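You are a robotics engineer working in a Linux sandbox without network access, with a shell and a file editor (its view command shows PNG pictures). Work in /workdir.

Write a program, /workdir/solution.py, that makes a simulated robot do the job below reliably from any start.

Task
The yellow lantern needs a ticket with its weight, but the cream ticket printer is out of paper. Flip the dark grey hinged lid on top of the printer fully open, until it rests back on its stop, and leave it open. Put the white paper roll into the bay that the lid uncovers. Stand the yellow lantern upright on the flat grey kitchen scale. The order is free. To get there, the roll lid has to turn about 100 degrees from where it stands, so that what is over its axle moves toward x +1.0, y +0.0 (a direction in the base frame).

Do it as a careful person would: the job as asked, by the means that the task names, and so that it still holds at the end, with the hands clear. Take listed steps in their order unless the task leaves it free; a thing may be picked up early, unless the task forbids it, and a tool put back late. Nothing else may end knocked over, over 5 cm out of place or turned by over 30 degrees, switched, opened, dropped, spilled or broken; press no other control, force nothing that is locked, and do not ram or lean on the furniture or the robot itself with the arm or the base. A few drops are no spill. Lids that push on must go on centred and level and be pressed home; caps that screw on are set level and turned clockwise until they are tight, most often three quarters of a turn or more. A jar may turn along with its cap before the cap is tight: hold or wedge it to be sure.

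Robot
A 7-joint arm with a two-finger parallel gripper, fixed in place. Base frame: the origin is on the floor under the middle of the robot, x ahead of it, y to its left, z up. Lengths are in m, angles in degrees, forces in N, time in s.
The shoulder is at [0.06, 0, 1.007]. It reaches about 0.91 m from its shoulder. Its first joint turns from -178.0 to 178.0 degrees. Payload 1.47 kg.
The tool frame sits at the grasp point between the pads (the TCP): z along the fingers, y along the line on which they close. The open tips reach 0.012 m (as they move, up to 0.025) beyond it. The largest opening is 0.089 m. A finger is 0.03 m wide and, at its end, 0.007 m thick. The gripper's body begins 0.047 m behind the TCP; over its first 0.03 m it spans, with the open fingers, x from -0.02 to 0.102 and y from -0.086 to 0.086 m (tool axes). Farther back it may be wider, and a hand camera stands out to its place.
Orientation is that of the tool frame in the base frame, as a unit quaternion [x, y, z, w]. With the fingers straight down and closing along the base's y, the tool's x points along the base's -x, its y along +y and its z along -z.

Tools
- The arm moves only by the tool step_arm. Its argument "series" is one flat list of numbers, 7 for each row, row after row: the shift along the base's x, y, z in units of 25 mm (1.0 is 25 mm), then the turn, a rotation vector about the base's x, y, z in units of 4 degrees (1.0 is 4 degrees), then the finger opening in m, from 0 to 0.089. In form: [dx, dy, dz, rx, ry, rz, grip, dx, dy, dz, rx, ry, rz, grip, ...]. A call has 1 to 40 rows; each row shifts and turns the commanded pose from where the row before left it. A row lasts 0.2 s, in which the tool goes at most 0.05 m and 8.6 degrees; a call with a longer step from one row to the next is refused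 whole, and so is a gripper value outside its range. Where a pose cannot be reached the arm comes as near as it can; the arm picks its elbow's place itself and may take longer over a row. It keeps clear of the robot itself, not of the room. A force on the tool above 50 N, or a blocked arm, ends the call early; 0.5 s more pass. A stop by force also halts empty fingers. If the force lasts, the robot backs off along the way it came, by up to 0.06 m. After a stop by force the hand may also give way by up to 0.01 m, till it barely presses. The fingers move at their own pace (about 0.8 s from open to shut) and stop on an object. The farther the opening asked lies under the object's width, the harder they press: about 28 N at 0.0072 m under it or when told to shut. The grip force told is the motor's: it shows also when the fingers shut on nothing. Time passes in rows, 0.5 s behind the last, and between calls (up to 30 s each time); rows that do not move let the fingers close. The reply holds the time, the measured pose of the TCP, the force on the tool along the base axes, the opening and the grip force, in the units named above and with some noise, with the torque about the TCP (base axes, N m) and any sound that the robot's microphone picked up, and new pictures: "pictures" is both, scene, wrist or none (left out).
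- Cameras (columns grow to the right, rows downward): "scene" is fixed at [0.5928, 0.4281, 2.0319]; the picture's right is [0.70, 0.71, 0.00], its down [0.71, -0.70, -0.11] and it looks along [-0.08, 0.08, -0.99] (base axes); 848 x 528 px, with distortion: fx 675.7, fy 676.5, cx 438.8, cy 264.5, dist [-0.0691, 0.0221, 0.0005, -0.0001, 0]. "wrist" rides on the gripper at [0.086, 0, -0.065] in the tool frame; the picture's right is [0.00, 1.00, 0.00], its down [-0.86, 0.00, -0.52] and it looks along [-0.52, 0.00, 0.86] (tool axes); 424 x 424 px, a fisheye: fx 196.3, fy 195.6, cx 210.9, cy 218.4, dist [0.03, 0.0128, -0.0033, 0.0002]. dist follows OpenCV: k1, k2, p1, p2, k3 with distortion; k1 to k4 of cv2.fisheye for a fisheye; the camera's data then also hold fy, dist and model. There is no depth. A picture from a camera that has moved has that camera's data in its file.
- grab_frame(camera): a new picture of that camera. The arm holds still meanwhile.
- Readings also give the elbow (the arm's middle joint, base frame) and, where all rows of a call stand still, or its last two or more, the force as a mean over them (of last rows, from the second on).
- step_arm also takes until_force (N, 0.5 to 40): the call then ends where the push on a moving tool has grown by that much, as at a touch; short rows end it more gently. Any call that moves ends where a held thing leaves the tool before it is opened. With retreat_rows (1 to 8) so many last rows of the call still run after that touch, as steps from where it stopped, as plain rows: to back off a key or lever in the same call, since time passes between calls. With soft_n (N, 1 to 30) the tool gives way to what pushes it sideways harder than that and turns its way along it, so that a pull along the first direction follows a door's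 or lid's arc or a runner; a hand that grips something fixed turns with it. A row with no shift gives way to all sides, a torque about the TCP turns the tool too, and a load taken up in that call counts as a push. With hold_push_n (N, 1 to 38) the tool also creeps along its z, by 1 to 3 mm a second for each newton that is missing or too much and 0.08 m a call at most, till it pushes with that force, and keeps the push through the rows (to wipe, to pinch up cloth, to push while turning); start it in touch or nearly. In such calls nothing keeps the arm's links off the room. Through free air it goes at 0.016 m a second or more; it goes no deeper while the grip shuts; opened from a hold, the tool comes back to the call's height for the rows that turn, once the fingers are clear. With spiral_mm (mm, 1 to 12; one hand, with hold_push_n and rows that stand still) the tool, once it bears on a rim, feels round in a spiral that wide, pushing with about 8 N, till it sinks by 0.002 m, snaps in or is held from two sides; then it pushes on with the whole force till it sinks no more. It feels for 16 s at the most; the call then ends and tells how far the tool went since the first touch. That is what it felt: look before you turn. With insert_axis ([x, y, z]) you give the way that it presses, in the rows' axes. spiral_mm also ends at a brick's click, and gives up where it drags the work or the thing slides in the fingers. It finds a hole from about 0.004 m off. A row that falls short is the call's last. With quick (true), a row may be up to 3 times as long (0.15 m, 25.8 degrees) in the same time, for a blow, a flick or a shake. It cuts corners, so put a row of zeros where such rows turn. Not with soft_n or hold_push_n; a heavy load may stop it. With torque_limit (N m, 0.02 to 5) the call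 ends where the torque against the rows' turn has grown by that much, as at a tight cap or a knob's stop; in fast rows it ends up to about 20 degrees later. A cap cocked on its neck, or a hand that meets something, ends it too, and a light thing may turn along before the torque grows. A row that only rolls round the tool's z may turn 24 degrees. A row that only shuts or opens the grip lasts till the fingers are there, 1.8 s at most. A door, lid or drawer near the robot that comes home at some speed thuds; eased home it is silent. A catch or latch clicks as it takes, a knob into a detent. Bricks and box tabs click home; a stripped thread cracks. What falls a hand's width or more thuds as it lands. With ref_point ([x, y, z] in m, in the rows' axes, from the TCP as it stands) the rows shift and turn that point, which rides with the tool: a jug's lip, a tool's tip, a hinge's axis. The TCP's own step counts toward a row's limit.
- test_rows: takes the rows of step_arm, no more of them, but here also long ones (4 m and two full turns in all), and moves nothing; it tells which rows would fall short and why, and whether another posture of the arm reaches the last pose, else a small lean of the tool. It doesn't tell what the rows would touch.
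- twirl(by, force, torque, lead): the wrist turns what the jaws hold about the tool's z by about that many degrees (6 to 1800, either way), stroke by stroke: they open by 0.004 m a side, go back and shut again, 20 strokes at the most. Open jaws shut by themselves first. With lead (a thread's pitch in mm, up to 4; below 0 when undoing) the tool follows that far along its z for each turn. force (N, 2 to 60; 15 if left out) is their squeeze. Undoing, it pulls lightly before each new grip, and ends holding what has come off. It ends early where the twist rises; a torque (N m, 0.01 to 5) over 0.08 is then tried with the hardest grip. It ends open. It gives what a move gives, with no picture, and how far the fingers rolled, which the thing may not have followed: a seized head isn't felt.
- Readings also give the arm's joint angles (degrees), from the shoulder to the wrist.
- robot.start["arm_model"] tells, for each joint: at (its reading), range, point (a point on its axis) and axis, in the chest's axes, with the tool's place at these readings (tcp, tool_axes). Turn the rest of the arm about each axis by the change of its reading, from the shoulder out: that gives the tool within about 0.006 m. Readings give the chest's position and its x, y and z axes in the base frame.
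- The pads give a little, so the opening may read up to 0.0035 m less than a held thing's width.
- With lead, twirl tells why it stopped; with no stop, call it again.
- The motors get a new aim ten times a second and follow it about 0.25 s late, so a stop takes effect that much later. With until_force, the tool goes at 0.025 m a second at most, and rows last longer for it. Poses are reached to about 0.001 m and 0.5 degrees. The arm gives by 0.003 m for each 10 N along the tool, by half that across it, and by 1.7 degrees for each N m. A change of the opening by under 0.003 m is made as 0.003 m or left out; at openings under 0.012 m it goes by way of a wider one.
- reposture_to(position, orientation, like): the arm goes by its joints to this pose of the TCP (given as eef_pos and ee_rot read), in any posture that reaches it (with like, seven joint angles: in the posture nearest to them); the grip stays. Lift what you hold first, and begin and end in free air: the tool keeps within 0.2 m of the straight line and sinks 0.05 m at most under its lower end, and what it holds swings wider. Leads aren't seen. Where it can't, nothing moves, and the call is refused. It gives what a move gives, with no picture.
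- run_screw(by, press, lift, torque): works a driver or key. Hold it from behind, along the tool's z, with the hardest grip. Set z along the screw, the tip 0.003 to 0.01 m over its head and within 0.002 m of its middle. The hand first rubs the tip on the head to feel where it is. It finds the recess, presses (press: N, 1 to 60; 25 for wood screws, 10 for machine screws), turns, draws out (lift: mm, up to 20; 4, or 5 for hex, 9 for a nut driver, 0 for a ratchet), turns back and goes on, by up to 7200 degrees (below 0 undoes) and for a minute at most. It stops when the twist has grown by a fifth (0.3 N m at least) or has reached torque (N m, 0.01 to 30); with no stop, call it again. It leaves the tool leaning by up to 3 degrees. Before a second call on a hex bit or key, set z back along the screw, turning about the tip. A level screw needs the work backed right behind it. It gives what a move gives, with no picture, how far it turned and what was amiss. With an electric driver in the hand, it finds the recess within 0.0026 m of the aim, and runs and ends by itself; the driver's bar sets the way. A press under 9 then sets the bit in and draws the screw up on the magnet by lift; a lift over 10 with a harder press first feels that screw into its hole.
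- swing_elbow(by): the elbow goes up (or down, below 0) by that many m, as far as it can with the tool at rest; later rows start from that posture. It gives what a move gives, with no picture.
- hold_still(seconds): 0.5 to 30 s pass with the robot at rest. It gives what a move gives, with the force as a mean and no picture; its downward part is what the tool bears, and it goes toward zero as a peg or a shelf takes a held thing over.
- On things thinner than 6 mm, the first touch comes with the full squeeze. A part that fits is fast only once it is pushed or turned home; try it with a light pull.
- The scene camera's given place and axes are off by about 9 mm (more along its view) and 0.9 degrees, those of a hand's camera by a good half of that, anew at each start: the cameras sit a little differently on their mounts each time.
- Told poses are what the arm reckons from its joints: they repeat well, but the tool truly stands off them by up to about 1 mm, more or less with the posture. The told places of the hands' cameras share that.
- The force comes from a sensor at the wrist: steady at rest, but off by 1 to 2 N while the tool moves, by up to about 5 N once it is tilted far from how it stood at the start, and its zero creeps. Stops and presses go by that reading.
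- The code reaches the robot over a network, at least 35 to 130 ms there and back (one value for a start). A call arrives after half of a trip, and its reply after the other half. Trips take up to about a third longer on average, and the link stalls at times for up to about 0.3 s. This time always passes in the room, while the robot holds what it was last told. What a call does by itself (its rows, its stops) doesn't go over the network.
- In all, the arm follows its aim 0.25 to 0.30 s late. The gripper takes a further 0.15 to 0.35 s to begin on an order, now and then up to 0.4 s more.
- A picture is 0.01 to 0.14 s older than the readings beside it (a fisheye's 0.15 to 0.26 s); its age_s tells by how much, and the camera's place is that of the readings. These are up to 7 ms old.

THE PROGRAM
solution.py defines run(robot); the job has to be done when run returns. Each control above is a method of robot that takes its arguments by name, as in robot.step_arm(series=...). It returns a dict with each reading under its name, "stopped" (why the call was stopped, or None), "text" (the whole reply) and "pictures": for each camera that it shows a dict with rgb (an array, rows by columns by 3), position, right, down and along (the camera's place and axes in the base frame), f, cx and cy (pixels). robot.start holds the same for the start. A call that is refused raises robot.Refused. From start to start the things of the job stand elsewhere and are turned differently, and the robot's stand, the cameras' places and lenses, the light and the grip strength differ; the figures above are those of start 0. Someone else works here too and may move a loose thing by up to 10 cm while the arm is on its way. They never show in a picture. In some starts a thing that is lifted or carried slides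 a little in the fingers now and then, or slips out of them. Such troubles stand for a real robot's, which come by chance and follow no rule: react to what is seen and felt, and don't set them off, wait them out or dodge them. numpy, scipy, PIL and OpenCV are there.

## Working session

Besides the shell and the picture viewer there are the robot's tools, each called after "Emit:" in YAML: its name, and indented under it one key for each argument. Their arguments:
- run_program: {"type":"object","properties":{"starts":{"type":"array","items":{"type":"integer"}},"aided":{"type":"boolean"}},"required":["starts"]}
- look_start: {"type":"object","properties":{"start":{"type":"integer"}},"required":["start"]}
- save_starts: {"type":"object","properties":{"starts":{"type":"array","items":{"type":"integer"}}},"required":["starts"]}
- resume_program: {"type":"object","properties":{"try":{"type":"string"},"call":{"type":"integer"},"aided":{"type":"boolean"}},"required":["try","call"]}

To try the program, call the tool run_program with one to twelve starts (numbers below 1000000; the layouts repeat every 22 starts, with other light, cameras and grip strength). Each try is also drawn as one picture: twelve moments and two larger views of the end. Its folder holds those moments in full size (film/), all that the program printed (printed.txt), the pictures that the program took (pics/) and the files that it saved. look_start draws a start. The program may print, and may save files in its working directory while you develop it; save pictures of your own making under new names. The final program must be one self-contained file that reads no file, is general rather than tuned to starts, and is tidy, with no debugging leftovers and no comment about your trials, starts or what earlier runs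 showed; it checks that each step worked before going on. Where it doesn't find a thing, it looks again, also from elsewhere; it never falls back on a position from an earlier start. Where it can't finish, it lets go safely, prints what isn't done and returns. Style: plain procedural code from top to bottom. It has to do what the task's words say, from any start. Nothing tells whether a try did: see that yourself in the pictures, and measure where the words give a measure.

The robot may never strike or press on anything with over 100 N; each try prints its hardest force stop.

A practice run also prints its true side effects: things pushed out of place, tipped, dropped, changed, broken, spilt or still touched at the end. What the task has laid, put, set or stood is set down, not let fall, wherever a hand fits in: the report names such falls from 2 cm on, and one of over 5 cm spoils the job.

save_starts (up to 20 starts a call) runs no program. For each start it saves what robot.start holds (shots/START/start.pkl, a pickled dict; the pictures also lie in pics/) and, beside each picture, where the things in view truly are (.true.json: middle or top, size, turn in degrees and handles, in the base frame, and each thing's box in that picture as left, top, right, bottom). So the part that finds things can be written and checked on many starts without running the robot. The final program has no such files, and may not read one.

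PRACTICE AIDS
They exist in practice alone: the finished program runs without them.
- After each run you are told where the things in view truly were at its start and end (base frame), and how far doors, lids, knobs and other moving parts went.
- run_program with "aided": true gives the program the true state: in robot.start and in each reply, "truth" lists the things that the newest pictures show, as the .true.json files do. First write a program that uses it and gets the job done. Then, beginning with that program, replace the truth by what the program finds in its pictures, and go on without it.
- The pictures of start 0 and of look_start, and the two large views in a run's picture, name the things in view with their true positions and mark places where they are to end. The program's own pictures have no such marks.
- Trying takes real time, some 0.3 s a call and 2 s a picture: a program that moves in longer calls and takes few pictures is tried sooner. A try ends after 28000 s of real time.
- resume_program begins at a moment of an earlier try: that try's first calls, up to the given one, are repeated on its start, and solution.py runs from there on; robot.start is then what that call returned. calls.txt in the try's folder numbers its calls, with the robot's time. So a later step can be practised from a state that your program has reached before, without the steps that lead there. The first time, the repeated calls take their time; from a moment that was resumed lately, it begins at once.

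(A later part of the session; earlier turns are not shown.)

```bash
cd /workdir/dev && wc -l p*.py && cat p0_head.py p1_see.py
```

```text
  112 p0_head.py
  370 p1_see.py
  174 p2_move.py
  373 p3_job.py
   16 p9_debug.py
 1045 total
"""Stands the lantern on the scale, flips the printer's lid open and puts the paper roll into its bay.

A frame is (x, y, z, yaw). A tool pose is (x, y, z, heading, tilt): the fingers lean by tilt from straight down
toward heading and close along a level line. Lengths are in m, angles in degrees.
"""
import itertools

import cv2
import numpy as np
from scipy.linalg import block_diag
from scipy.optimize import least_squares
from scipy.spatial.transform import Rotation

COUNTER_Z = 0.9
WIDE_OPEN = 0.089
STAGES = (0.105, 0.07, 0.035, 0.0)      # heights over a grasp at which the hand looks again on its way down

# The printer's frame lies on the counter under the middle of the hinge, x to the back and y to the left.
HINGE = np.array([0.0, 0.0, 0.089])
DECK_Z = 0.085
TAB_WIDTH = 0.045
LID_STOP = 100.0
BAY = np.array([-0.0636, 0.0, 0.012])
BAY_FLOOR = (-0.085, -0.015, -0.052, 0.052, 0.012, 0.012)      # the part that shows from the front
LID = ((-0.12, 0.0015, -0.0605, 0.0605, 0.087, 0.092), (-0.1385, -0.1165, -0.022, 0.022, 0.092, 0.099))
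DECK_MIDDLE = np.array([-0.17, 0.055, 0.0])
CONTROLS = ((-0.1865, -0.168, 0.0155, 0.041, 0.085, 0.092), (-0.1865, -0.168, -0.031, -0.0045, 0.085, 0.092),
            (-0.1875, -0.168, 0.116, 0.159, 0.083, 0.085))

LANTERN_WIDTH, EAVES_Z, LANTERN_MIDDLE = 0.074, 0.079, 0.055
ROLL_WIDTH, ROLL_HEIGHT, ROLL_GRASP_Z = 0.064, 0.06, 0.063
SCALE_HALF = np.array([0.11, 0.085])
PAN = np.array([0.017, 0.0, 0.018])

# A pattern is its extent, its height and rounded patches (x, y, half sides, rounding) with their colours.
# A colour is (light, brown, green) against the pattern's ground.
DECK_PATTERN = ((-0.042, 0.075, -0.112, 0.115), 0.089, (1.0, 0.7, 0.7), (
    ((-0.007, -0.027, 0.009, 0.013, 0.0), (-0.45, -1.0, 0.8)),      # print key
    ((-0.007, -0.0725, 0.009, 0.013, 0.0), (-0.5, -0.15, 0.0)),      # clear key
    ((-0.008, 0.082, 0.009, 0.021, 0.0), (-0.6, 0.0, 0.0)),         # switch
    ((-0.008, 0.089, 0.007, 0.007, 0.0), (-0.5, 1.2, -0.5)),       # its slider
    ((0.11, -0.055, 0.061, 0.061, 0.0), (-0.55, -0.15, 0.0))))      # lid or bay
SCALE_PATTERN = ((-0.125, 0.125, -0.1, 0.1), 0.016, (0.2, 1.0, 0.0), (((0.0, 0.0, 0.11, 0.085, 0.02), (0.0, -0.33, 0.0)),))
ROLL_END_PATTERN = ((-0.018, 0.018, -0.018, 0.018), 0.06, (1.0, 1.0, 1.0), (((0.0, 0.0, 0.007, 0.007, 0.007), (-0.6, 0.0, 0.0)),))
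ROLL_SIDE_PATTERN = ((-0.045, 0.045, -0.045, 0.045), 0.032, (0.2, 1.0, 0.0), (((0.0, 0.0, 0.031, 0.032, 0.0), (0.1, -0.3, 0.0)),))
DARKER, GREYER, WHITER = (1.0, 0.0, 0.0), (0.0, 1.0, 0.0), (-0.5, 1.0, 0.0)
FAN = np.array([np.cos(np.arange(48) * np.pi / 24.0), np.sin(np.arange(48) * np.pi / 24.0)])

# Places (x, y, z, tilt) from which the wrist camera looks over the counter, in the printer's frame.
LOOKOUTS = ((-0.40, 0.0, 0.30, 25.0), (-0.50, -0.09, 0.27, 15.0), (-0.42, 0.17, 0.27, 35.0), (-0.29, -0.08, 0.27, 25.0))

# Boxes (low corner, high corner) that the hand keeps away from, in the printer's frame.
OBSTACLES = np.array([
    [[-0.62, -0.20, -1.0], [0.30, 1.50, 0.0]],       # counter
    [[-0.22, -0.062, 0.0], [0.0, 0.178, 0.097]],     # printer
    [[-0.275, -0.04, 0.0], [-0.22, 0.04, 0.02]],     # its ticket tray
    [[-0.075, 0.07, 0.0], [-0.02, 0.175, 0.235]],    # its scanner
    [[-0.107, -0.176, 0.0], [0.08, -0.12, 0.235]],   # spray can and twine
    [[-0.09, 0.21, 0.0], [0.30, 0.34, 0.14]],        # cartons
    [[-0.37, -1.50, -1.0], [0.30, -0.375, 1.0]],     # shelf unit
])


# ---------------------------------------------------------------- geometry

def wrap(angle):
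    return (angle + 180.0) % 360.0 - 180.0


def turn(axis, angle):
    """Matrix of a turn about x, y or z."""
    c, s = np.cos(np.radians(angle)), np.sin(np.radians(angle))
    i, j = {"x": (1, 2), "y": (2, 0), "z": (0, 1)}[axis]
    matrix = np.eye(3)
    matrix[i, i], matrix[i, j], matrix[j, i], matrix[j, j] = c, -s, s, c
    return matrix


def to_base(frame, points):
    return np.asarray(points, float) @ turn("z", frame[3]).T + frame[:3]


def to_local(frame, points):
    return (np.asarray(points, float) - frame[:3]) @ turn("z", frame[3])


def tool_axes(heading, tilt):
    return turn("z", heading) @ turn("y", -tilt) @ np.diag([1.0, -1.0, -1.0])


def pose_at(point, heading, tilt, spot=(0.0, 0.0, 0.0)):
    """The pose that brings a spot of the tool (given in its axes) to a point."""
    return np.r_[point - tool_axes(heading, tilt) @ spot, heading, tilt]


def at_height(pose, z):
    return np.r_[pose[:2], z, pose[3:]]


def raised(pose, by):
    return at_height(pose, pose[2] + by)


def backed(pose, by):
    return np.r_[pose[:3] - by * tool_axes(*pose[3:])[:, 2], pose[3:]]


def on_lid(points, angle):
    """Where points of the shut lid are when it is open by angle."""
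    return (np.asarray(points, float) - HINGE) @ turn("y", angle).T + HINGE


# ---------------------------------------------------------------- pictures

def make_view(picture, offset=np.zeros(4)):
    """A picture as channels (light, brown, green) with its camera, shifted and rolled by offset in its own axes."""
    rgb = picture["rgb"].astype(np.float32)
    fisheye = picture.get("model") == "fisheye"
    rows, columns = np.indices(rgb.shape[:2])
    usable = np.minimum(np.minimum(rows, rgb.shape[0] - rows), np.minimum(columns, rgb.shape[1] - columns)) > 3
    if fisheye:
        usable &= np.hypot(columns - picture["cx"], rows - picture["cy"]) < 1.1 * picture["f"]
        white = np.median(rgb[-45:-20, 170:250], axis=(0, 1))       # the gripper's body
        rgb *= white.mean() / white
    red, green, blue = np.moveaxis(rgb, 2, 0)
    total = red + green + blue
    warm, greenish = 3.0 * (red - blue) / (total + 30.0), 2.0 * (2.0 * green - red - blue) / (total + 30.0)
    channels = np.dstack([total / np.percentile(total[usable], 85), warm - 1.17 * greenish, greenish])
    axes = np.array([picture["right"], picture["down"], picture["along"]])
    return {"channels": channels.astype(np.float32), "usable": usable.astype(np.uint8), "fisheye": fisheye,
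            "position": picture["position"] + offset[:3] @ axes, "axes": turn("z", offset[3]) @ axes,
            "focus": np.array([picture["f"], picture.get("fy", picture["f"])]),
            "middle": np.array([picture["cx"], picture["cy"]]), "lens": picture.get("dist", np.zeros(5))}


def project(view, points):
    local = (np.asarray(points, float) - view["position"]) @ view["axes"].T
    across, k = np.maximum(np.linalg.norm(local[..., :2], axis=-1), 1e-9), view["lens"]
    angle = np.arctan2(across, local[..., 2])
    if view["fisheye"]:
        radius = angle * np.polyval([k[3], k[2], k[1], k[0], 1.0], np.minimum(angle, 1.4) ** 2)
    else:
        slope = np.tan(np.minimum(angle, 1.0))
        radius = slope * np.polyval([k[4], k[1], k[0], 1.0], slope ** 2)
    return view["middle"] + view["focus"] * local[..., :2] * (radius / across)[..., None]


def sight_lines(view, pixels):
    """Unit rays through pixels of the wrist camera."""
    flat, k = (pixels - view["middle"]) / view["focus"], view["lens"]
    angle = radius = np.maximum(np.linalg.norm(flat, axis=1), 1e-9)
    for _ in range(8):
        angle = radius / np.polyval([k[3], k[2], k[1], k[0], 1.0], angle ** 2)
    return np.c_[flat * (np.sin(angle) / radius)[:, None], np.cos(angle)] @ view["axes"]


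def sample(image, pixels):
    return cv2.remap(image, pixels.astype(np.float32), None, cv2.INTER_LINEAR)


def facing(direction):
    """Axes (two across, one along) of a look in this direction."""
    along = direction / np.linalg.norm(direction)
    across = np.cross([0.0, 1.0, 0.0] if abs(along[1]) < 0.8 else [1.0, 0.0, 0.0], along)
    across /= np.linalg.norm(across)
    return np.array([across, np.cross(along, across), along])


def outline(view, corners, spacing):
    """Places along the outline of a convex solid, clockwise in the picture, as weights of its corners."""
    seen = (corners - view["position"]) @ facing(corners.mean(0) - view["position"]).T
    hull = cv2.convexHull((seen[:, :2] / seen[:, 2:]).astype(np.float32), returnPoints=False).ravel()
    pixels, unit = project(view, corners), np.eye(len(corners))
    places, directions = [], []
    for a, b in zip(hull, np.roll(hull, -1)):
        count = int(np.clip(np.linalg.norm(pixels[b] - pixels[a]) / spacing, 1, 60))
        for share in (np.arange(count) + 0.5) / count:
            places.append(unit[a] + share * (unit[b] - unit[a]))
            directions.append(unit[b] - unit[a])
    return np.array(places), np.array(directions)


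def mask_out(view, corners, margin=3):
    """Marks the pixels that a convex solid covers as unusable."""
    places, _ = outline(view, corners, 6.0)
    polygon = [np.round(project(view, places @ corners)).astype(np.int32)]
    cv2.fillPoly(view["usable"], polygon, 0)
    cv2.polylines(view["usable"], polygon, True, 0, 2 * margin + 1)


def find_pattern(view, pattern, middle, reach, yaws, step):
    """Best places (score, frame) of a level pattern within reach of middle, on the level of middle."""
    (x0, x1, y0, y1), level, weights, patches = pattern
    xs, ys = np.meshgrid(np.arange(x0, x1, step / 4), np.arange(y0, y1, step / 4))
    template = np.zeros(xs.shape + (3,), np.float32)
    for (x, y, half_x, half_y, rounding), colour in patches:
        beyond = np.maximum(np.abs(xs - x) - half_x + rounding, 0), np.maximum(np.abs(ys - y) - half_y + rounding, 0)
        template[np.hypot(*beyond) <= rounding] = colour
    template = cv2.GaussianBlur(template, (0, 0), 2.0)[::4, ::4] * np.float32(weights)

    half = reach + np.hypot(max(-x0, x1), max(-y0, y1))
    count = int(half / step)
    grid = step * np.arange(-count, count + 1)
    pixels = project(view, middle + np.dstack([*np.meshgrid(grid, grid), np.full((len(grid),) * 2, level)]))
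    top, usable = sample(view["channels"], pixels) * np.float32(weights), sample(view["usable"], pixels) > 0
    if not usable.any():
        return []
    top[~usable] = np.median(top[usable], axis=0)
    found, size = [], 2 * int(reach / step) + 1
    for yaw in yaws:
        spin = turn("z", yaw)[:2, :2]
        corner = count + spin @ (np.array([x0, y0]) / step - size // 2)
        shape = (size + template.shape[1] - 1, size + template.shape[0] - 1)
        turned = cv2.warpAffine(top, np.c_[spin, corner], shape, flags=cv2.INTER_LINEAR | cv2.WARP_INVERSE_MAP)
        scores = cv2.matchTemplate(turned, template, cv2.TM_CCOEFF_NORMED)
        for row, column in np.argwhere((scores == cv2.dilate(scores, np.ones((9, 9)))) & (scores > 0.4)):
            shift = spin @ (np.array([column, row]) - size // 2) * step
            found.append((scores[row, column], np.r_[middle + np.r_[shift, 0.0], yaw]))
    return sorted(found, key=lambda place: -place[0])


def fit_edges(view, solids, guess, slack, contrast, searches=(6, 3, 2)):
    """Adjusts guess (by about slack) until the outlines of solids(guess) lie on edges of the picture.

    contrast weighs the channels so that their sum rises from a solid to what is around it.
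    Gives the result and the share of the visible outline that lies on an edge.
    """
    image = cv2.GaussianBlur(view["channels"] @ np.float32(contrast), (0, 0), 0.7)
    guess, slack = np.array(guess, float), np.array(slack, float)
    change = np.zeros(len(guess))
    for search in searches:
        parts = solids(guess + change * slack)
        places, directions = (block_diag(*rows) for rows in zip(*(outline(view, part, 3.0) for part in parts)))
        corners = np.vstack(parts)
        pixels = project(view, places @ corners)
        along = project(view, (places + 0.01 * directions) @ corners) - pixels
        outward = along[:, ::-1] * [1.0, -1.0] / np.maximum(np.linalg.norm(along, axis=1), 1e-9)[:, None]
        steps = np.arange(-search - 1.0, search + 1.1, 0.25)
        lines = pixels[:, None] + steps[:, None] * outward[:, None]
        visible = sample(view["usable"], lines)[:, np.abs(steps) <= 2].all(1)
        profiles = sample(image, lines)
        rise = (profiles[:, 8:] - profiles[:, :-8]) * sample(view["usable"], lines)[:, 4:-4]
        best = np.argmax(rise * np.exp(-0.5 * (steps[4:-4] / search) ** 2), axis=1)
        edge = visible & (rise[np.arange(len(best)), best] > 0.04)
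        if edge.sum() < 10:
            return guess, 0.0
        near = np.maximum(rise, 0.0) ** 4 * (np.abs(steps[4:-4] - steps[4:-4][best, None]) <= 1.0) + 1e-12
        targets = pixels + (near @ steps[4:-4] / near.sum(1))[:, None] * outward

        def misses(trial):
            moved = project(view, places[edge] @ np.vstack(solids(guess + trial * slack)))
            return np.r_[np.arctan(np.sum((moved - targets[edge]) * outward[edge], axis=1) * 2.5 / search), trial]

        result = least_squares(misses, change, max_nfev=15)
        change = result.x
    return guess + change * slack, np.sum(np.abs(result.fun[:-len(guess)]) < 0.9) / visible.sum()


def box(x0, x1, y0, y1, z0, z1):
    return np.array(list(itertools.product((x0, x1), (y0, y1), (z0, z1))))


def disc(radius, z, count=24):
    angles = np.linspace(0.0, 2.0 * np.pi, count, endpoint=False)
    return np.c_[radius * np.cos(angles), radius * np.sin(angles), np.full(count, z)]


def finger(side, width):
    """Corners of a finger in the tool's axes."""
    corners = np.vstack([box(-0.012, 0.012, 0.0, 0.007, 0.0125, 0.0125), box(-0.015, 0.015, 0.0, 0.007, 0.009, 0.009),
                         box(-0.015, 0.015, 0.0, 0.009, -0.018, -0.012)])
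    return (corners + [0.0, width / 2.0, 0.0]) * [1.0, side, 1.0]


def roll_corners(lying):
    corners = np.vstack([disc(ROLL_WIDTH / 2.0, 0.0), disc(ROLL_WIDTH / 2.0, ROLL_HEIGHT)])
    return corners[:, ::-1] + [-ROLL_HEIGHT / 2.0, 0.0, ROLL_WIDTH / 2.0] if lying else corners


def scale_corners():
    return np.vstack([disc(0.02, 0.0, 16) + corner for corner in box(-0.09, 0.09, -0.065, 0.065, 0.012, 0.016)])


def lid_parts(angle):
    return [on_lid(box(*sides), angle) for sides in LID]


def lantern_axes(lantern):
    """A lantern is the middle of its foot, its yaw and its leans about its own y and x."""
    return turn("z", lantern[3]) @ turn("y", lantern[4]) @ turn("x", lantern[5])


def lantern_corners(lantern):
    ring = disc(0.0135, 0.0, 12)[:, [2, 0, 1]] + [0.0, 0.0, 0.1205]
    corners = np.vstack([box(-0.0346, 0.0346, -0.0346, 0.0346, 0.0, 0.005), box(-0.037, 0.037, -0.037, 0.037, 0.076, EAVES_Z),
                         box(-0.0086, 0.0086, -0.0086, 0.0086, 0.105, 0.11), ring])
    return lantern[:3] + corners @ lantern_axes(lantern).T


def lantern_middle(lantern):
    return lantern[:3] + LANTERN_MIDDLE * lantern_axes(lantern)[:, 2]


# ---------------------------------------------------------------- finding things

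def camera_offset(job, pictures):
    """How the wrist camera sits on its mount, from the outline of the open fingers in these pictures."""
    view = make_view(dict(pictures[-1], rgb=np.max([picture["rgb"] for picture in pictures], axis=0)))
    fingers = [job["position"] + finger(side, job["width"]) @ job["axes"].T for side in (-1, 1)]
    fingers = [(part - view["position"]) @ view["axes"].T for part in fingers]

    def solids(offset):
        return [view["position"] + (part - offset[:3]) @ turn("z", offset[3]).T @ view["axes"] for part in fingers]

    fits = [fit_edges(view, solids, (*shift, 0.0), (0.006, 0.006, 0.006, 0.3), DARKER, (9, 6, 3, 2))
            for shift in itertools.product((-0.007, 0.0, 0.007), repeat=3)]
    note("offset", *max(fits, key=lambda fit: fit[1]))  # DEBUG
    return max(fits, key=lambda fit: fit[1])[0]


def wrist_view(job, picture):
    """The wrist picture without the gripper."""
    view, half = make_view(picture, job["offset"]), job["width"] / 2.0
    link = np.vstack([box(-0.016, 0.016, half - 0.002, half + 0.012, -0.02, -0.02), box(0.0, 0.016, half, half + 0.025, -0.025, -0.025),
                      box(-0.016, 0.016, min(half - 0.01, 0.025), 0.086, -0.047, -0.047)])
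    for part in (finger(-1, job["width"]), finger(1, job["width"]), link, link * [1.0, -1.0, 1.0],
                 box(0.0, 0.03, -0.06, 0.06, -0.07, -0.047)):
        mask_out(view, job["position"] + part @ job["axes"].T)
    return view


def fit_frame(view, parts, frame, contrast, searches=(6, 3, 2)):
    """Shifts and turns a frame on its level until its parts match the picture."""
    def solids(flat):
        return [to_base(np.insert(flat, 2, frame[2]), part) for part in parts]

    flat, quality = fit_edges(view, solids, np.delete(frame, 2), (0.01, 0.01, 4.0), contrast, searches)
    return np.insert(flat, 2, frame[2]), quality


def still_there(view, parts, frame, contrast):
    fitted, quality = fit_frame(view, parts, frame, contrast)
    note("still there", fitted - frame, quality)  # DEBUG
    return quality > 0.4 and np.linalg.norm(fitted[:2] - frame[:2]) < 0.008


def find_printer(view, near, reach, yaws):
    """The printer's frame, by the keys and the switch on its deck."""
    controls = [box(*sides) - DECK_MIDDLE for sides in CONTROLS]
    for score, deck in find_pattern(view, DECK_PATTERN, np.r_[near[:2], COUNTER_Z], reach, yaws, 0.004)[:3]:
        deck, quality = fit_frame(view, controls, deck, DARKER)
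        note("printer", score, quality)  # DEBUG
        if score > 0.6 and score + quality > 1.35:
            return np.r_[to_base(deck, -DECK_MIDDLE), wrap(deck[3])]
    return None


def bright_share(view, frame, sides, angle=0.0):
    """How much of the top of a box looks bright; the box turns about the hinge by angle."""
    xs, ys = np.meshgrid(np.linspace(*sides[:2], 14)[1:-1], np.linspace(*sides[2:4], 14)[1:-1])
    points = to_base(frame, on_lid(np.dstack([xs, ys, np.full(xs.shape, sides[5])]), angle))
    return np.mean(sample(view["channels"], project(view, points))[..., 0] > 0.65)


def lid_angle(view, printer):
    """How far the lid is open, or None if it is not clear, as when it is seen edge on."""
    def solids(state):
        return [to_base(printer, part + [0.0, *state[1:]]) for part in lid_parts(state[0])]

    fits = [fit_edges(view, solids, (guess, 0.0, 0.0), (6.0, 0.002, 0.001), DARKER) for guess in range(0, 101, 10)]
    for state, quality in sorted(fits, key=lambda fit: -fit[1]):
        note("lid", state, quality, [bright_share(view, printer, sides, state[0]) for sides in LID])  # DEBUG
        if quality < 0.5:
            break
        if all(bright_share(view, printer, sides, state[0]) < 0.2 for sides in (LID if state[0] < 45.0 else LID[1:])):
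            return state[0]
    return None


def find_scale(job, view):
    """The scale's frame, its x toward the back of the counter."""
    middle, yaws = to_base(job["room"], [-0.35, 0.2, 0.0]), job["room"][3] + np.arange(-90, 90, 6)
    for score, scale in find_pattern(view, SCALE_PATTERN, middle, 0.3, yaws, 0.005)[:3]:
        scale, quality = fit_frame(view, [scale_corners()], scale, GREYER)
        note("scale", score, quality)  # DEBUG
        if score > 0.6 and quality > 0.65:
            return scale
    return None


def ground_under(job, point):
    """Height of what bears a thing at this place, or None beyond the counter."""
    x, y, _ = to_local(job["printer"], point[:3])
    if -0.217 < x < 0.0 and -0.061 < y < 0.175:
        return COUNTER_Z + (BAY[2] if max(abs(x - BAY[0]), abs(y)) < 0.052 else DECK_Z + 0.004)
    if job["scale"] is not None and np.all(np.abs(to_local(job["scale"], point[:3])[:2]) < SCALE_HALF):
        return COUNTER_Z + PAN[2]
    x, y, _ = to_local(job["room"], point[:3])
    return COUNTER_Z if -0.62 < x < 0.0 and -0.2 < y < 0.6 else None


def find_roll(job, view, near, reach):
    """The roll's frame and lean (0 or 90), on the counter, the scale or the printer's deck."""
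    for level in COUNTER_Z + np.array([0.0, DECK_Z + 0.004, PAN[2]]):
        for score, roll in find_pattern(view, ROLL_END_PATTERN, np.r_[near[:2], level], reach, [0.0], 0.002):
            if score > 0.7 and ground_under(job, roll) == level:
                foot, quality = fit_edges(view, lambda foot: [foot + disc(ROLL_WIDTH / 2.0, ROLL_HEIGHT)], roll[:3],
                                          (0.005, 0.005, 0.004), WHITER, (5, 3, 2))
                note("roll", level, score, quality, foot - roll[:3])  # DEBUG
                if quality > 0.45 and score + quality > 1.35:
                    return np.r_[foot if foot[2] > level + 0.005 else roll[:3], 0.0, 0.0]
    for score, roll in find_pattern(view, ROLL_SIDE_PATTERN, np.r_[near[:2], COUNTER_Z], reach, range(0, 90, 15), 0.004)[:12]:
        if score > 0.6 and ground_under(job, roll) == COUNTER_Z:
            fits = [fit_frame(view, [roll_corners(True)], roll + [0.0, 0.0, 0.0, yaw], WHITER) for yaw in (0.0, 90.0)]
            roll, quality = max(fits, key=lambda fit: fit[1])
            note("lying roll", score, [fit[1] for fit in fits])  # DEBUG
            if quality > 0.7:
                return np.r_[roll, 90.0]
    return None


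def yellow_blobs(job, view):
    """Patches of the lantern's colour over the counter: a rough middle, and how far they extend in each direction."""
    _, brown, green = np.moveaxis(cv2.GaussianBlur(view["channels"], (0, 0), 0.7), 2, 0)
    count, labels, stats, _ = cv2.connectedComponentsWithStats(np.uint8((green > 0.22) & (brown > -0.2)) & view["usable"])
    hidden = cv2.erode(view["usable"], np.ones((5, 5))) == 0
    blobs = []
    for label in np.flatnonzero(stats[1:, cv2.CC_STAT_AREA] > 400) + 1:
        rim = cv2.findContours(np.uint8(labels == label), cv2.RETR_EXTERNAL, cv2.CHAIN_APPROX_NONE)[0][0][:, 0]
        lines = sight_lines(view, rim)
        axes = facing(lines.mean(0))
        middle = view["position"] + axes[2] * (COUNTER_Z + LANTERN_MIDDLE - view["position"][2]) / min(axes[2, 2], -0.01)
        reach = (lines @ axes[:2].T) / (lines @ axes[2])[:, None] @ FAN
        free = reach[hidden[rim[:, 1], rim[:, 0]]].max(0, initial=-np.inf) < reach.max(0) - 0.005
        if ground_under(job, middle) is not None and to_local(job["room"], middle)[0] < -0.14:
            blobs.append({"middle": middle, "camera": view["position"], "axes": axes, "reach": reach.max(0), "free": free})
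    return blobs


def fit_lantern(blobs, guess, slack):
    """Fits the lantern's extent in every direction to that of the blobs. Gives the lantern and by how much it misses."""
    def gaps(change):
        corners, parts = lantern_corners(guess + change * slack), []
        for blob in blobs:
            seen = (corners - blob["camera"]) @ blob["axes"].T
            gap = ((seen[:, :2] / np.maximum(seen[:, 2:], 0.01) @ FAN).max(0) - blob["reach"]) * seen[:, 2].mean()
            parts.append(np.where(blob["free"], gap, np.minimum(gap, 0.0)))
        return np.concatenate(parts)

    change = np.zeros(6)
    for scale in (0.01, 0.002):
        change = least_squares(lambda trial: np.r_[np.arctan(gaps(trial) / scale), 0.5 * trial], change, max_nfev=20).x
    return guess + change * slack, np.sum(np.abs(gaps(change))) / max(1, sum(blob["free"].sum() for blob in blobs))


def lantern_near(middle, yaw, lean, roll=0.0):
    lantern = np.r_[middle, yaw, lean, roll]
    lantern[:3] -= LANTERN_MIDDLE * lantern_axes(lantern)[:, 2]
    return lantern


def find_lantern(job, view, last=None):
    """The lantern, taken to stand upright unless it leaned when last seen."""
    fits = []
    for blob in yellow_blobs(job, view):
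        if blob["free"].mean() < 0.5:
            continue
        if last is not None and not is_upright(last):
            guesses = [lantern_near(np.r_[blob["middle"][:2], lantern_middle(last)[2]], *last[3:])]
        else:
            foot = np.r_[blob["middle"][:2], ground_under(job, blob["middle"])]
            guesses = [np.r_[foot, yaw, 0.0, 0.0] for yaw in range(0, 180, 30)]
        fits += [fit_lantern([blob], guess, np.array([0.05, 0.05, 0.0, 40.0, 0.0, 0.0])) for guess in guesses]
    lantern, miss = min(fits, key=lambda fit: fit[1], default=(None, 1.0))
    note("lantern", miss * 1000, lantern)  # DEBUG
    return lantern if miss < 0.004 else None


def is_upright(lantern):
    return lantern_axes(lantern)[2, 2] > np.cos(np.radians(5.0))
```

```bash
cd /workdir/dev && cat p2_move.py p9_debug.py build.sh
```

```text
# ---------------------------------------------------------------- moving

def take_readings(job, reply):
    job["position"] = np.array(reply["eef_pos"])
    job["axes"] = Rotation.from_quat(reply["ee_rot"]).as_matrix()
    job["width"], job["squeeze"] = reply["width"], reply["grip_force"]
    job["force"] = np.array(reply["force"])


def measured_pose(job):
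    x, y, z = job["axes"].T
    heading = np.degrees(np.arctan2(y[0], -y[1]))
    return np.r_[job["position"], heading, np.degrees(np.arctan2(x[2], -z[2]))]


def aim_where_it_is(job):
    job["pose"], job["aim"] = measured_pose(job), job["axes"]


def rows_through(job, poses, step, turn_step):
    point, axes, rows = job["pose"][:3], job["aim"], []
    for pose in poses:
        shift = pose[:3] - point
        spin = Rotation.from_matrix(tool_axes(*pose[3:]) @ axes.T).as_rotvec(degrees=True)
        count = int(max(1, np.ceil(np.linalg.norm(shift) / step), np.ceil(np.linalg.norm(spin) / turn_step)))
        rows += [[*(shift / count / 0.025), *(spin / count / 4.0), job["grip"]]] * count
        point, axes = pose[:3], tool_axes(*pose[3:])
    return np.array(rows)


def follow(job, poses, step=0.03, turn_step=6.0, **options):
    """Moves through the poses. False if the arm was stopped or did not get there."""
    rows = rows_through(job, poses, step, turn_step)
    for first in range(0, len(rows), 40):
        reply = job["robot"].step_arm(series=rows[first:first + 40].ravel().tolist(), **options)
        take_readings(job, reply)
        if reply["stopped"]:
            note("STOP", reply["stopped"], reply["force"], reply["width"], reply["grip_force"])  # DEBUG
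            break
    if reply["stopped"] or np.linalg.norm(job["position"] - poses[-1][:3]) > 0.008:
        note("SHORT", job["position"] - poses[-1][:3], reply["text"][:200] if not reply["stopped"] else "")  # DEBUG
        aim_where_it_is(job)
        return False
    job["pose"], job["aim"] = np.array(poses[-1]), tool_axes(*poses[-1][3:])
    return True


def set_grip(job, opening):
    job["grip"] = float(np.clip(opening, 0.0, WIDE_OPEN))
    take_readings(job, job["robot"].step_arm(series=([0.0] * 6 + [job["grip"]]) * 2))


def look(job):
    reply = job["robot"].step_arm(series=[0.0] * 6 + [job["grip"]], pictures="wrist")
    take_readings(job, reply)
    record(job, reply)  # DEBUG
    return wrist_view(job, reply["pictures"]["wrist"])


def holds(job, width):
    return job["squeeze"] > 8.0 and abs(job["width"] - width) < 0.006


def bearing(job, point):
    """Direction of a point as seen from the shoulder."""
    return np.degrees(np.arctan2(point[1] - job["shoulder"][1], point[0] - job["shoulder"][0]))


def sweep(job, start, goal):
    """Poses from start to goal on a curve round the shoulder, the wrist never passing its limit."""
    def polar(pose):
        angle = bearing(job, pose)
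        return np.array([np.linalg.norm(pose[:2] - job["shoulder"][:2]), angle, pose[2], wrap(pose[3] - angle), pose[4]])

    a, b = polar(start), polar(goal)
    count = int(max(np.linalg.norm(goal[:3] - start[:3]) / 0.025, np.abs(b - a)[[1, 3, 4]].sum() / 6.0)) + 1
    poses = []
    for radius, angle, z, heading, tilt in np.linspace(a, b, count + 1)[1:]:
        x, y, _ = job["shoulder"] + turn("z", angle) @ [radius, 0.0, 0.0]
        poses.append(np.array([x, y, z, wrap(angle + heading), tilt]))
    return poses


def travel(job, goal, height):
    """Goes to the goal with the tool no lower than height on the way."""
    start = at_height(job["pose"], max(job["pose"][2], height))
    above = at_height(goal, max(goal[2], height))
    return follow(job, [start] + sweep(job, start, above) + [goal])


def touch_down(job, lowest):
    """Sinks until something bears the tool. False if nothing did down to the height lowest."""
    last = None
    for _ in range(6):
        if follow(job, [at_height(job["pose"], lowest)], step=0.002, until_force=3.0):
            return False
        if last is not None and last - job["position"][2] < 0.002:
            return True
        last = job["position"][2]
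    return True


def wrist_point(job, pose):
    along = tool_axes(*pose[3:])[:, 2]
    flange = pose[:3] - 0.247 * along
    inward = job["shoulder"] + [0.0, 0.0, 0.1] - flange
    inward -= along * (inward @ along)
    return flange + 0.076 * inward / np.linalg.norm(inward)


def clearance(job, pose, others, load=(0.0, 0.0)):
    """Least gap of the hand, the wrist and a load (depth under the tool, radius) to obstacles and others (middle, radius)."""
    balls = np.array([[x, side * y, z, radius] for side in (-1, 1) for x, y, z, radius in (
        (-0.008, 0.048, 0.005, 0.009), (0.008, 0.048, 0.005, 0.009), (0.0, 0.055, -0.025, 0.015),
        (0.0, 0.07, -0.055, 0.018), (0.0, 0.025, -0.09, 0.04), (0.085, 0.0, -0.07, 0.025),
        (0.0, 0.0, -0.14, 0.045), (0.0, 0.0, -0.2, 0.045), (0.0, 0.0, -0.26, 0.05))])
    middles = np.vstack([pose[:3] + balls[:, :3] @ tool_axes(*pose[3:]).T, wrist_point(job, pose), raised(pose, -load[0])[:3]])
    radii = np.r_[balls[:, 3], 0.06, load[1]]
    local = to_local(job["room"], middles)[:, None]
    gaps = [np.linalg.norm(local - np.clip(local, OBSTACLES[:, 0], OBSTACLES[:, 1]), axis=2).min(1) - radii]
    gaps += [np.linalg.norm(middles - middle, axis=1) - radius - radii for middle, radius in others]
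    return np.min(gaps)


def awkwardness(job, pose, hover, others):
    """Grows with a twisted wrist, a folded or stretched arm and a tight fit."""
    cost = (wrap(pose[3] - bearing(job, pose)) / 90.0) ** 2
    for place in (pose, at_height(pose, hover)):
        reach = np.linalg.norm(wrist_point(job, place) - job["shoulder"])
        cost += (max(0.0, 0.24 - reach) / 0.04) ** 2 + (max(0.0, reach - 0.615) / 0.015) ** 2
        cost += (max(0.0, 0.02 - clearance(job, place, others)) / 0.012) ** 2
    return cost


def best_grasp(job, grasps, others):
    """The least awkward of the grasps (pose, extra cost) that the arm can reach."""
    ranked = sorted(grasps, key=lambda grasp: grasp[1] + awkwardness(job, grasp[0], grasp[0][2] + STAGES[0], others))
    for pose, _ in ranked[:6]:
        hover = raised(pose, STAGES[0])
        rows = rows_through(job, sweep(job, job["pose"], hover)[::3] + [hover, pose], 1.0, 90.0)
        if "every row is in reach" in job["robot"].test_rows(series=rows[:40].ravel().tolist())["text"]:
            return pose
        note("out of reach", pose)  # DEBUG
    return ranked[0][0] if ranked else None


def low_path(job, goal, hang, load, others):
    """A way to the goal's place for a load that hangs so far under the tool: over the counter, as low as is clear."""
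    for lift in (0.04, 0.085, 0.125):
        start, end = at_height(job["pose"], max(job["pose"][2], COUNTER_Z + hang + lift)), at_height(goal, COUNTER_Z + hang + lift)
        direct = sweep(job, start, end)
        needed = min(0.008, clearance(job, start, others, load), clearance(job, end, others, load)) - 0.001
        aside = turn("z", 90.0) @ (end[:3] - start[:3]) * [1.0, 1.0, 0.0]
        for detour in (0.0, 0.05, -0.05, 0.1, -0.1):
            middle = direct[len(direct) // 2] + np.r_[detour * aside / (np.linalg.norm(aside) + 1e-6), 0.0, 0.0]
            path = [start] + sweep(job, start, middle) + sweep(job, middle, end)
            inland = np.all(to_local(job["room"], middle[:3])[:2] > OBSTACLES[0, 0, :2] + 0.05)
            if (inland or not detour) and min(clearance(job, pose, others, load) for pose in path) > needed:
                note("path", lift, detour)  # DEBUG
                return path
    return [start] + direct


def carry(job, poses, width, **options):
    """Moves through the poses with a thing of this width. False if it was lost or the way was blocked."""
    for _ in range(3):
        if follow(job, poses, step=0.02, turn_step=5.0, **options) or not holds(job, width):
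            return holds(job, width)
        if np.linalg.norm(job["force"]) > 15.0 or "until_force" in options:
            return False
        poses = poses[np.argmin([np.linalg.norm(pose[:3] - job["pose"][:3]) for pose in poses]):]
    return False




import pickle,sys,traceback
LOG=[];np.set_printoptions(precision=4,suppress=True,linewidth=200)
def note(*a):
    print('  ',*[round(float(x),4) if isinstance(x,(float,np.floating)) else x for x in a],file=open('dbg.txt','a'))
def record(job,r):
    f=sys._getframe(2);tag=f.f_code.co_name
    LOG.append(dict(r['pictures']['wrist'],name='wrist',tag=tag,p=job['position'],R=job['axes'],width=job['width'],truth=r.get('truth',[]),job={k:v for k,v in job.items() if k!='robot'}))
    print(len(LOG)-1,tag,'t',r['t'],to_local(job['room'],job['position']).round(3),round(wrap(job['pose'][3]-job['room'][3])),round(job['pose'][4]),np.round(r['joint angles']).astype(int).tolist(),r['width'],r['grip_force'],
      [(t['name'][:6],t['centre'],t['yaw'],t['tilt']) for t in r.get('truth',[]) if t['name'][:6] in('yellow','ticket')],file=open('dbg.txt','a'))
def hook(job,where): pass
_run=run
def run(robot):
    try: _run(robot)
    finally: pickle.dump(LOG,open('log.pkl','wb'))
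#!/bin/bash
cd /workdir/dev
if [ "$1" = final ]; then cat p0_head.py p1_see.py p2_move.py p3_job.py | grep -v '# DEBUG$' > ../solution.py
else cat p0_head.py p1_see.py p2_move.py p3_job.py p9_debug.py $2 > ../solution.py; fi
python3 -m py_compile ../solution.py && wc -l ../solution.py
```

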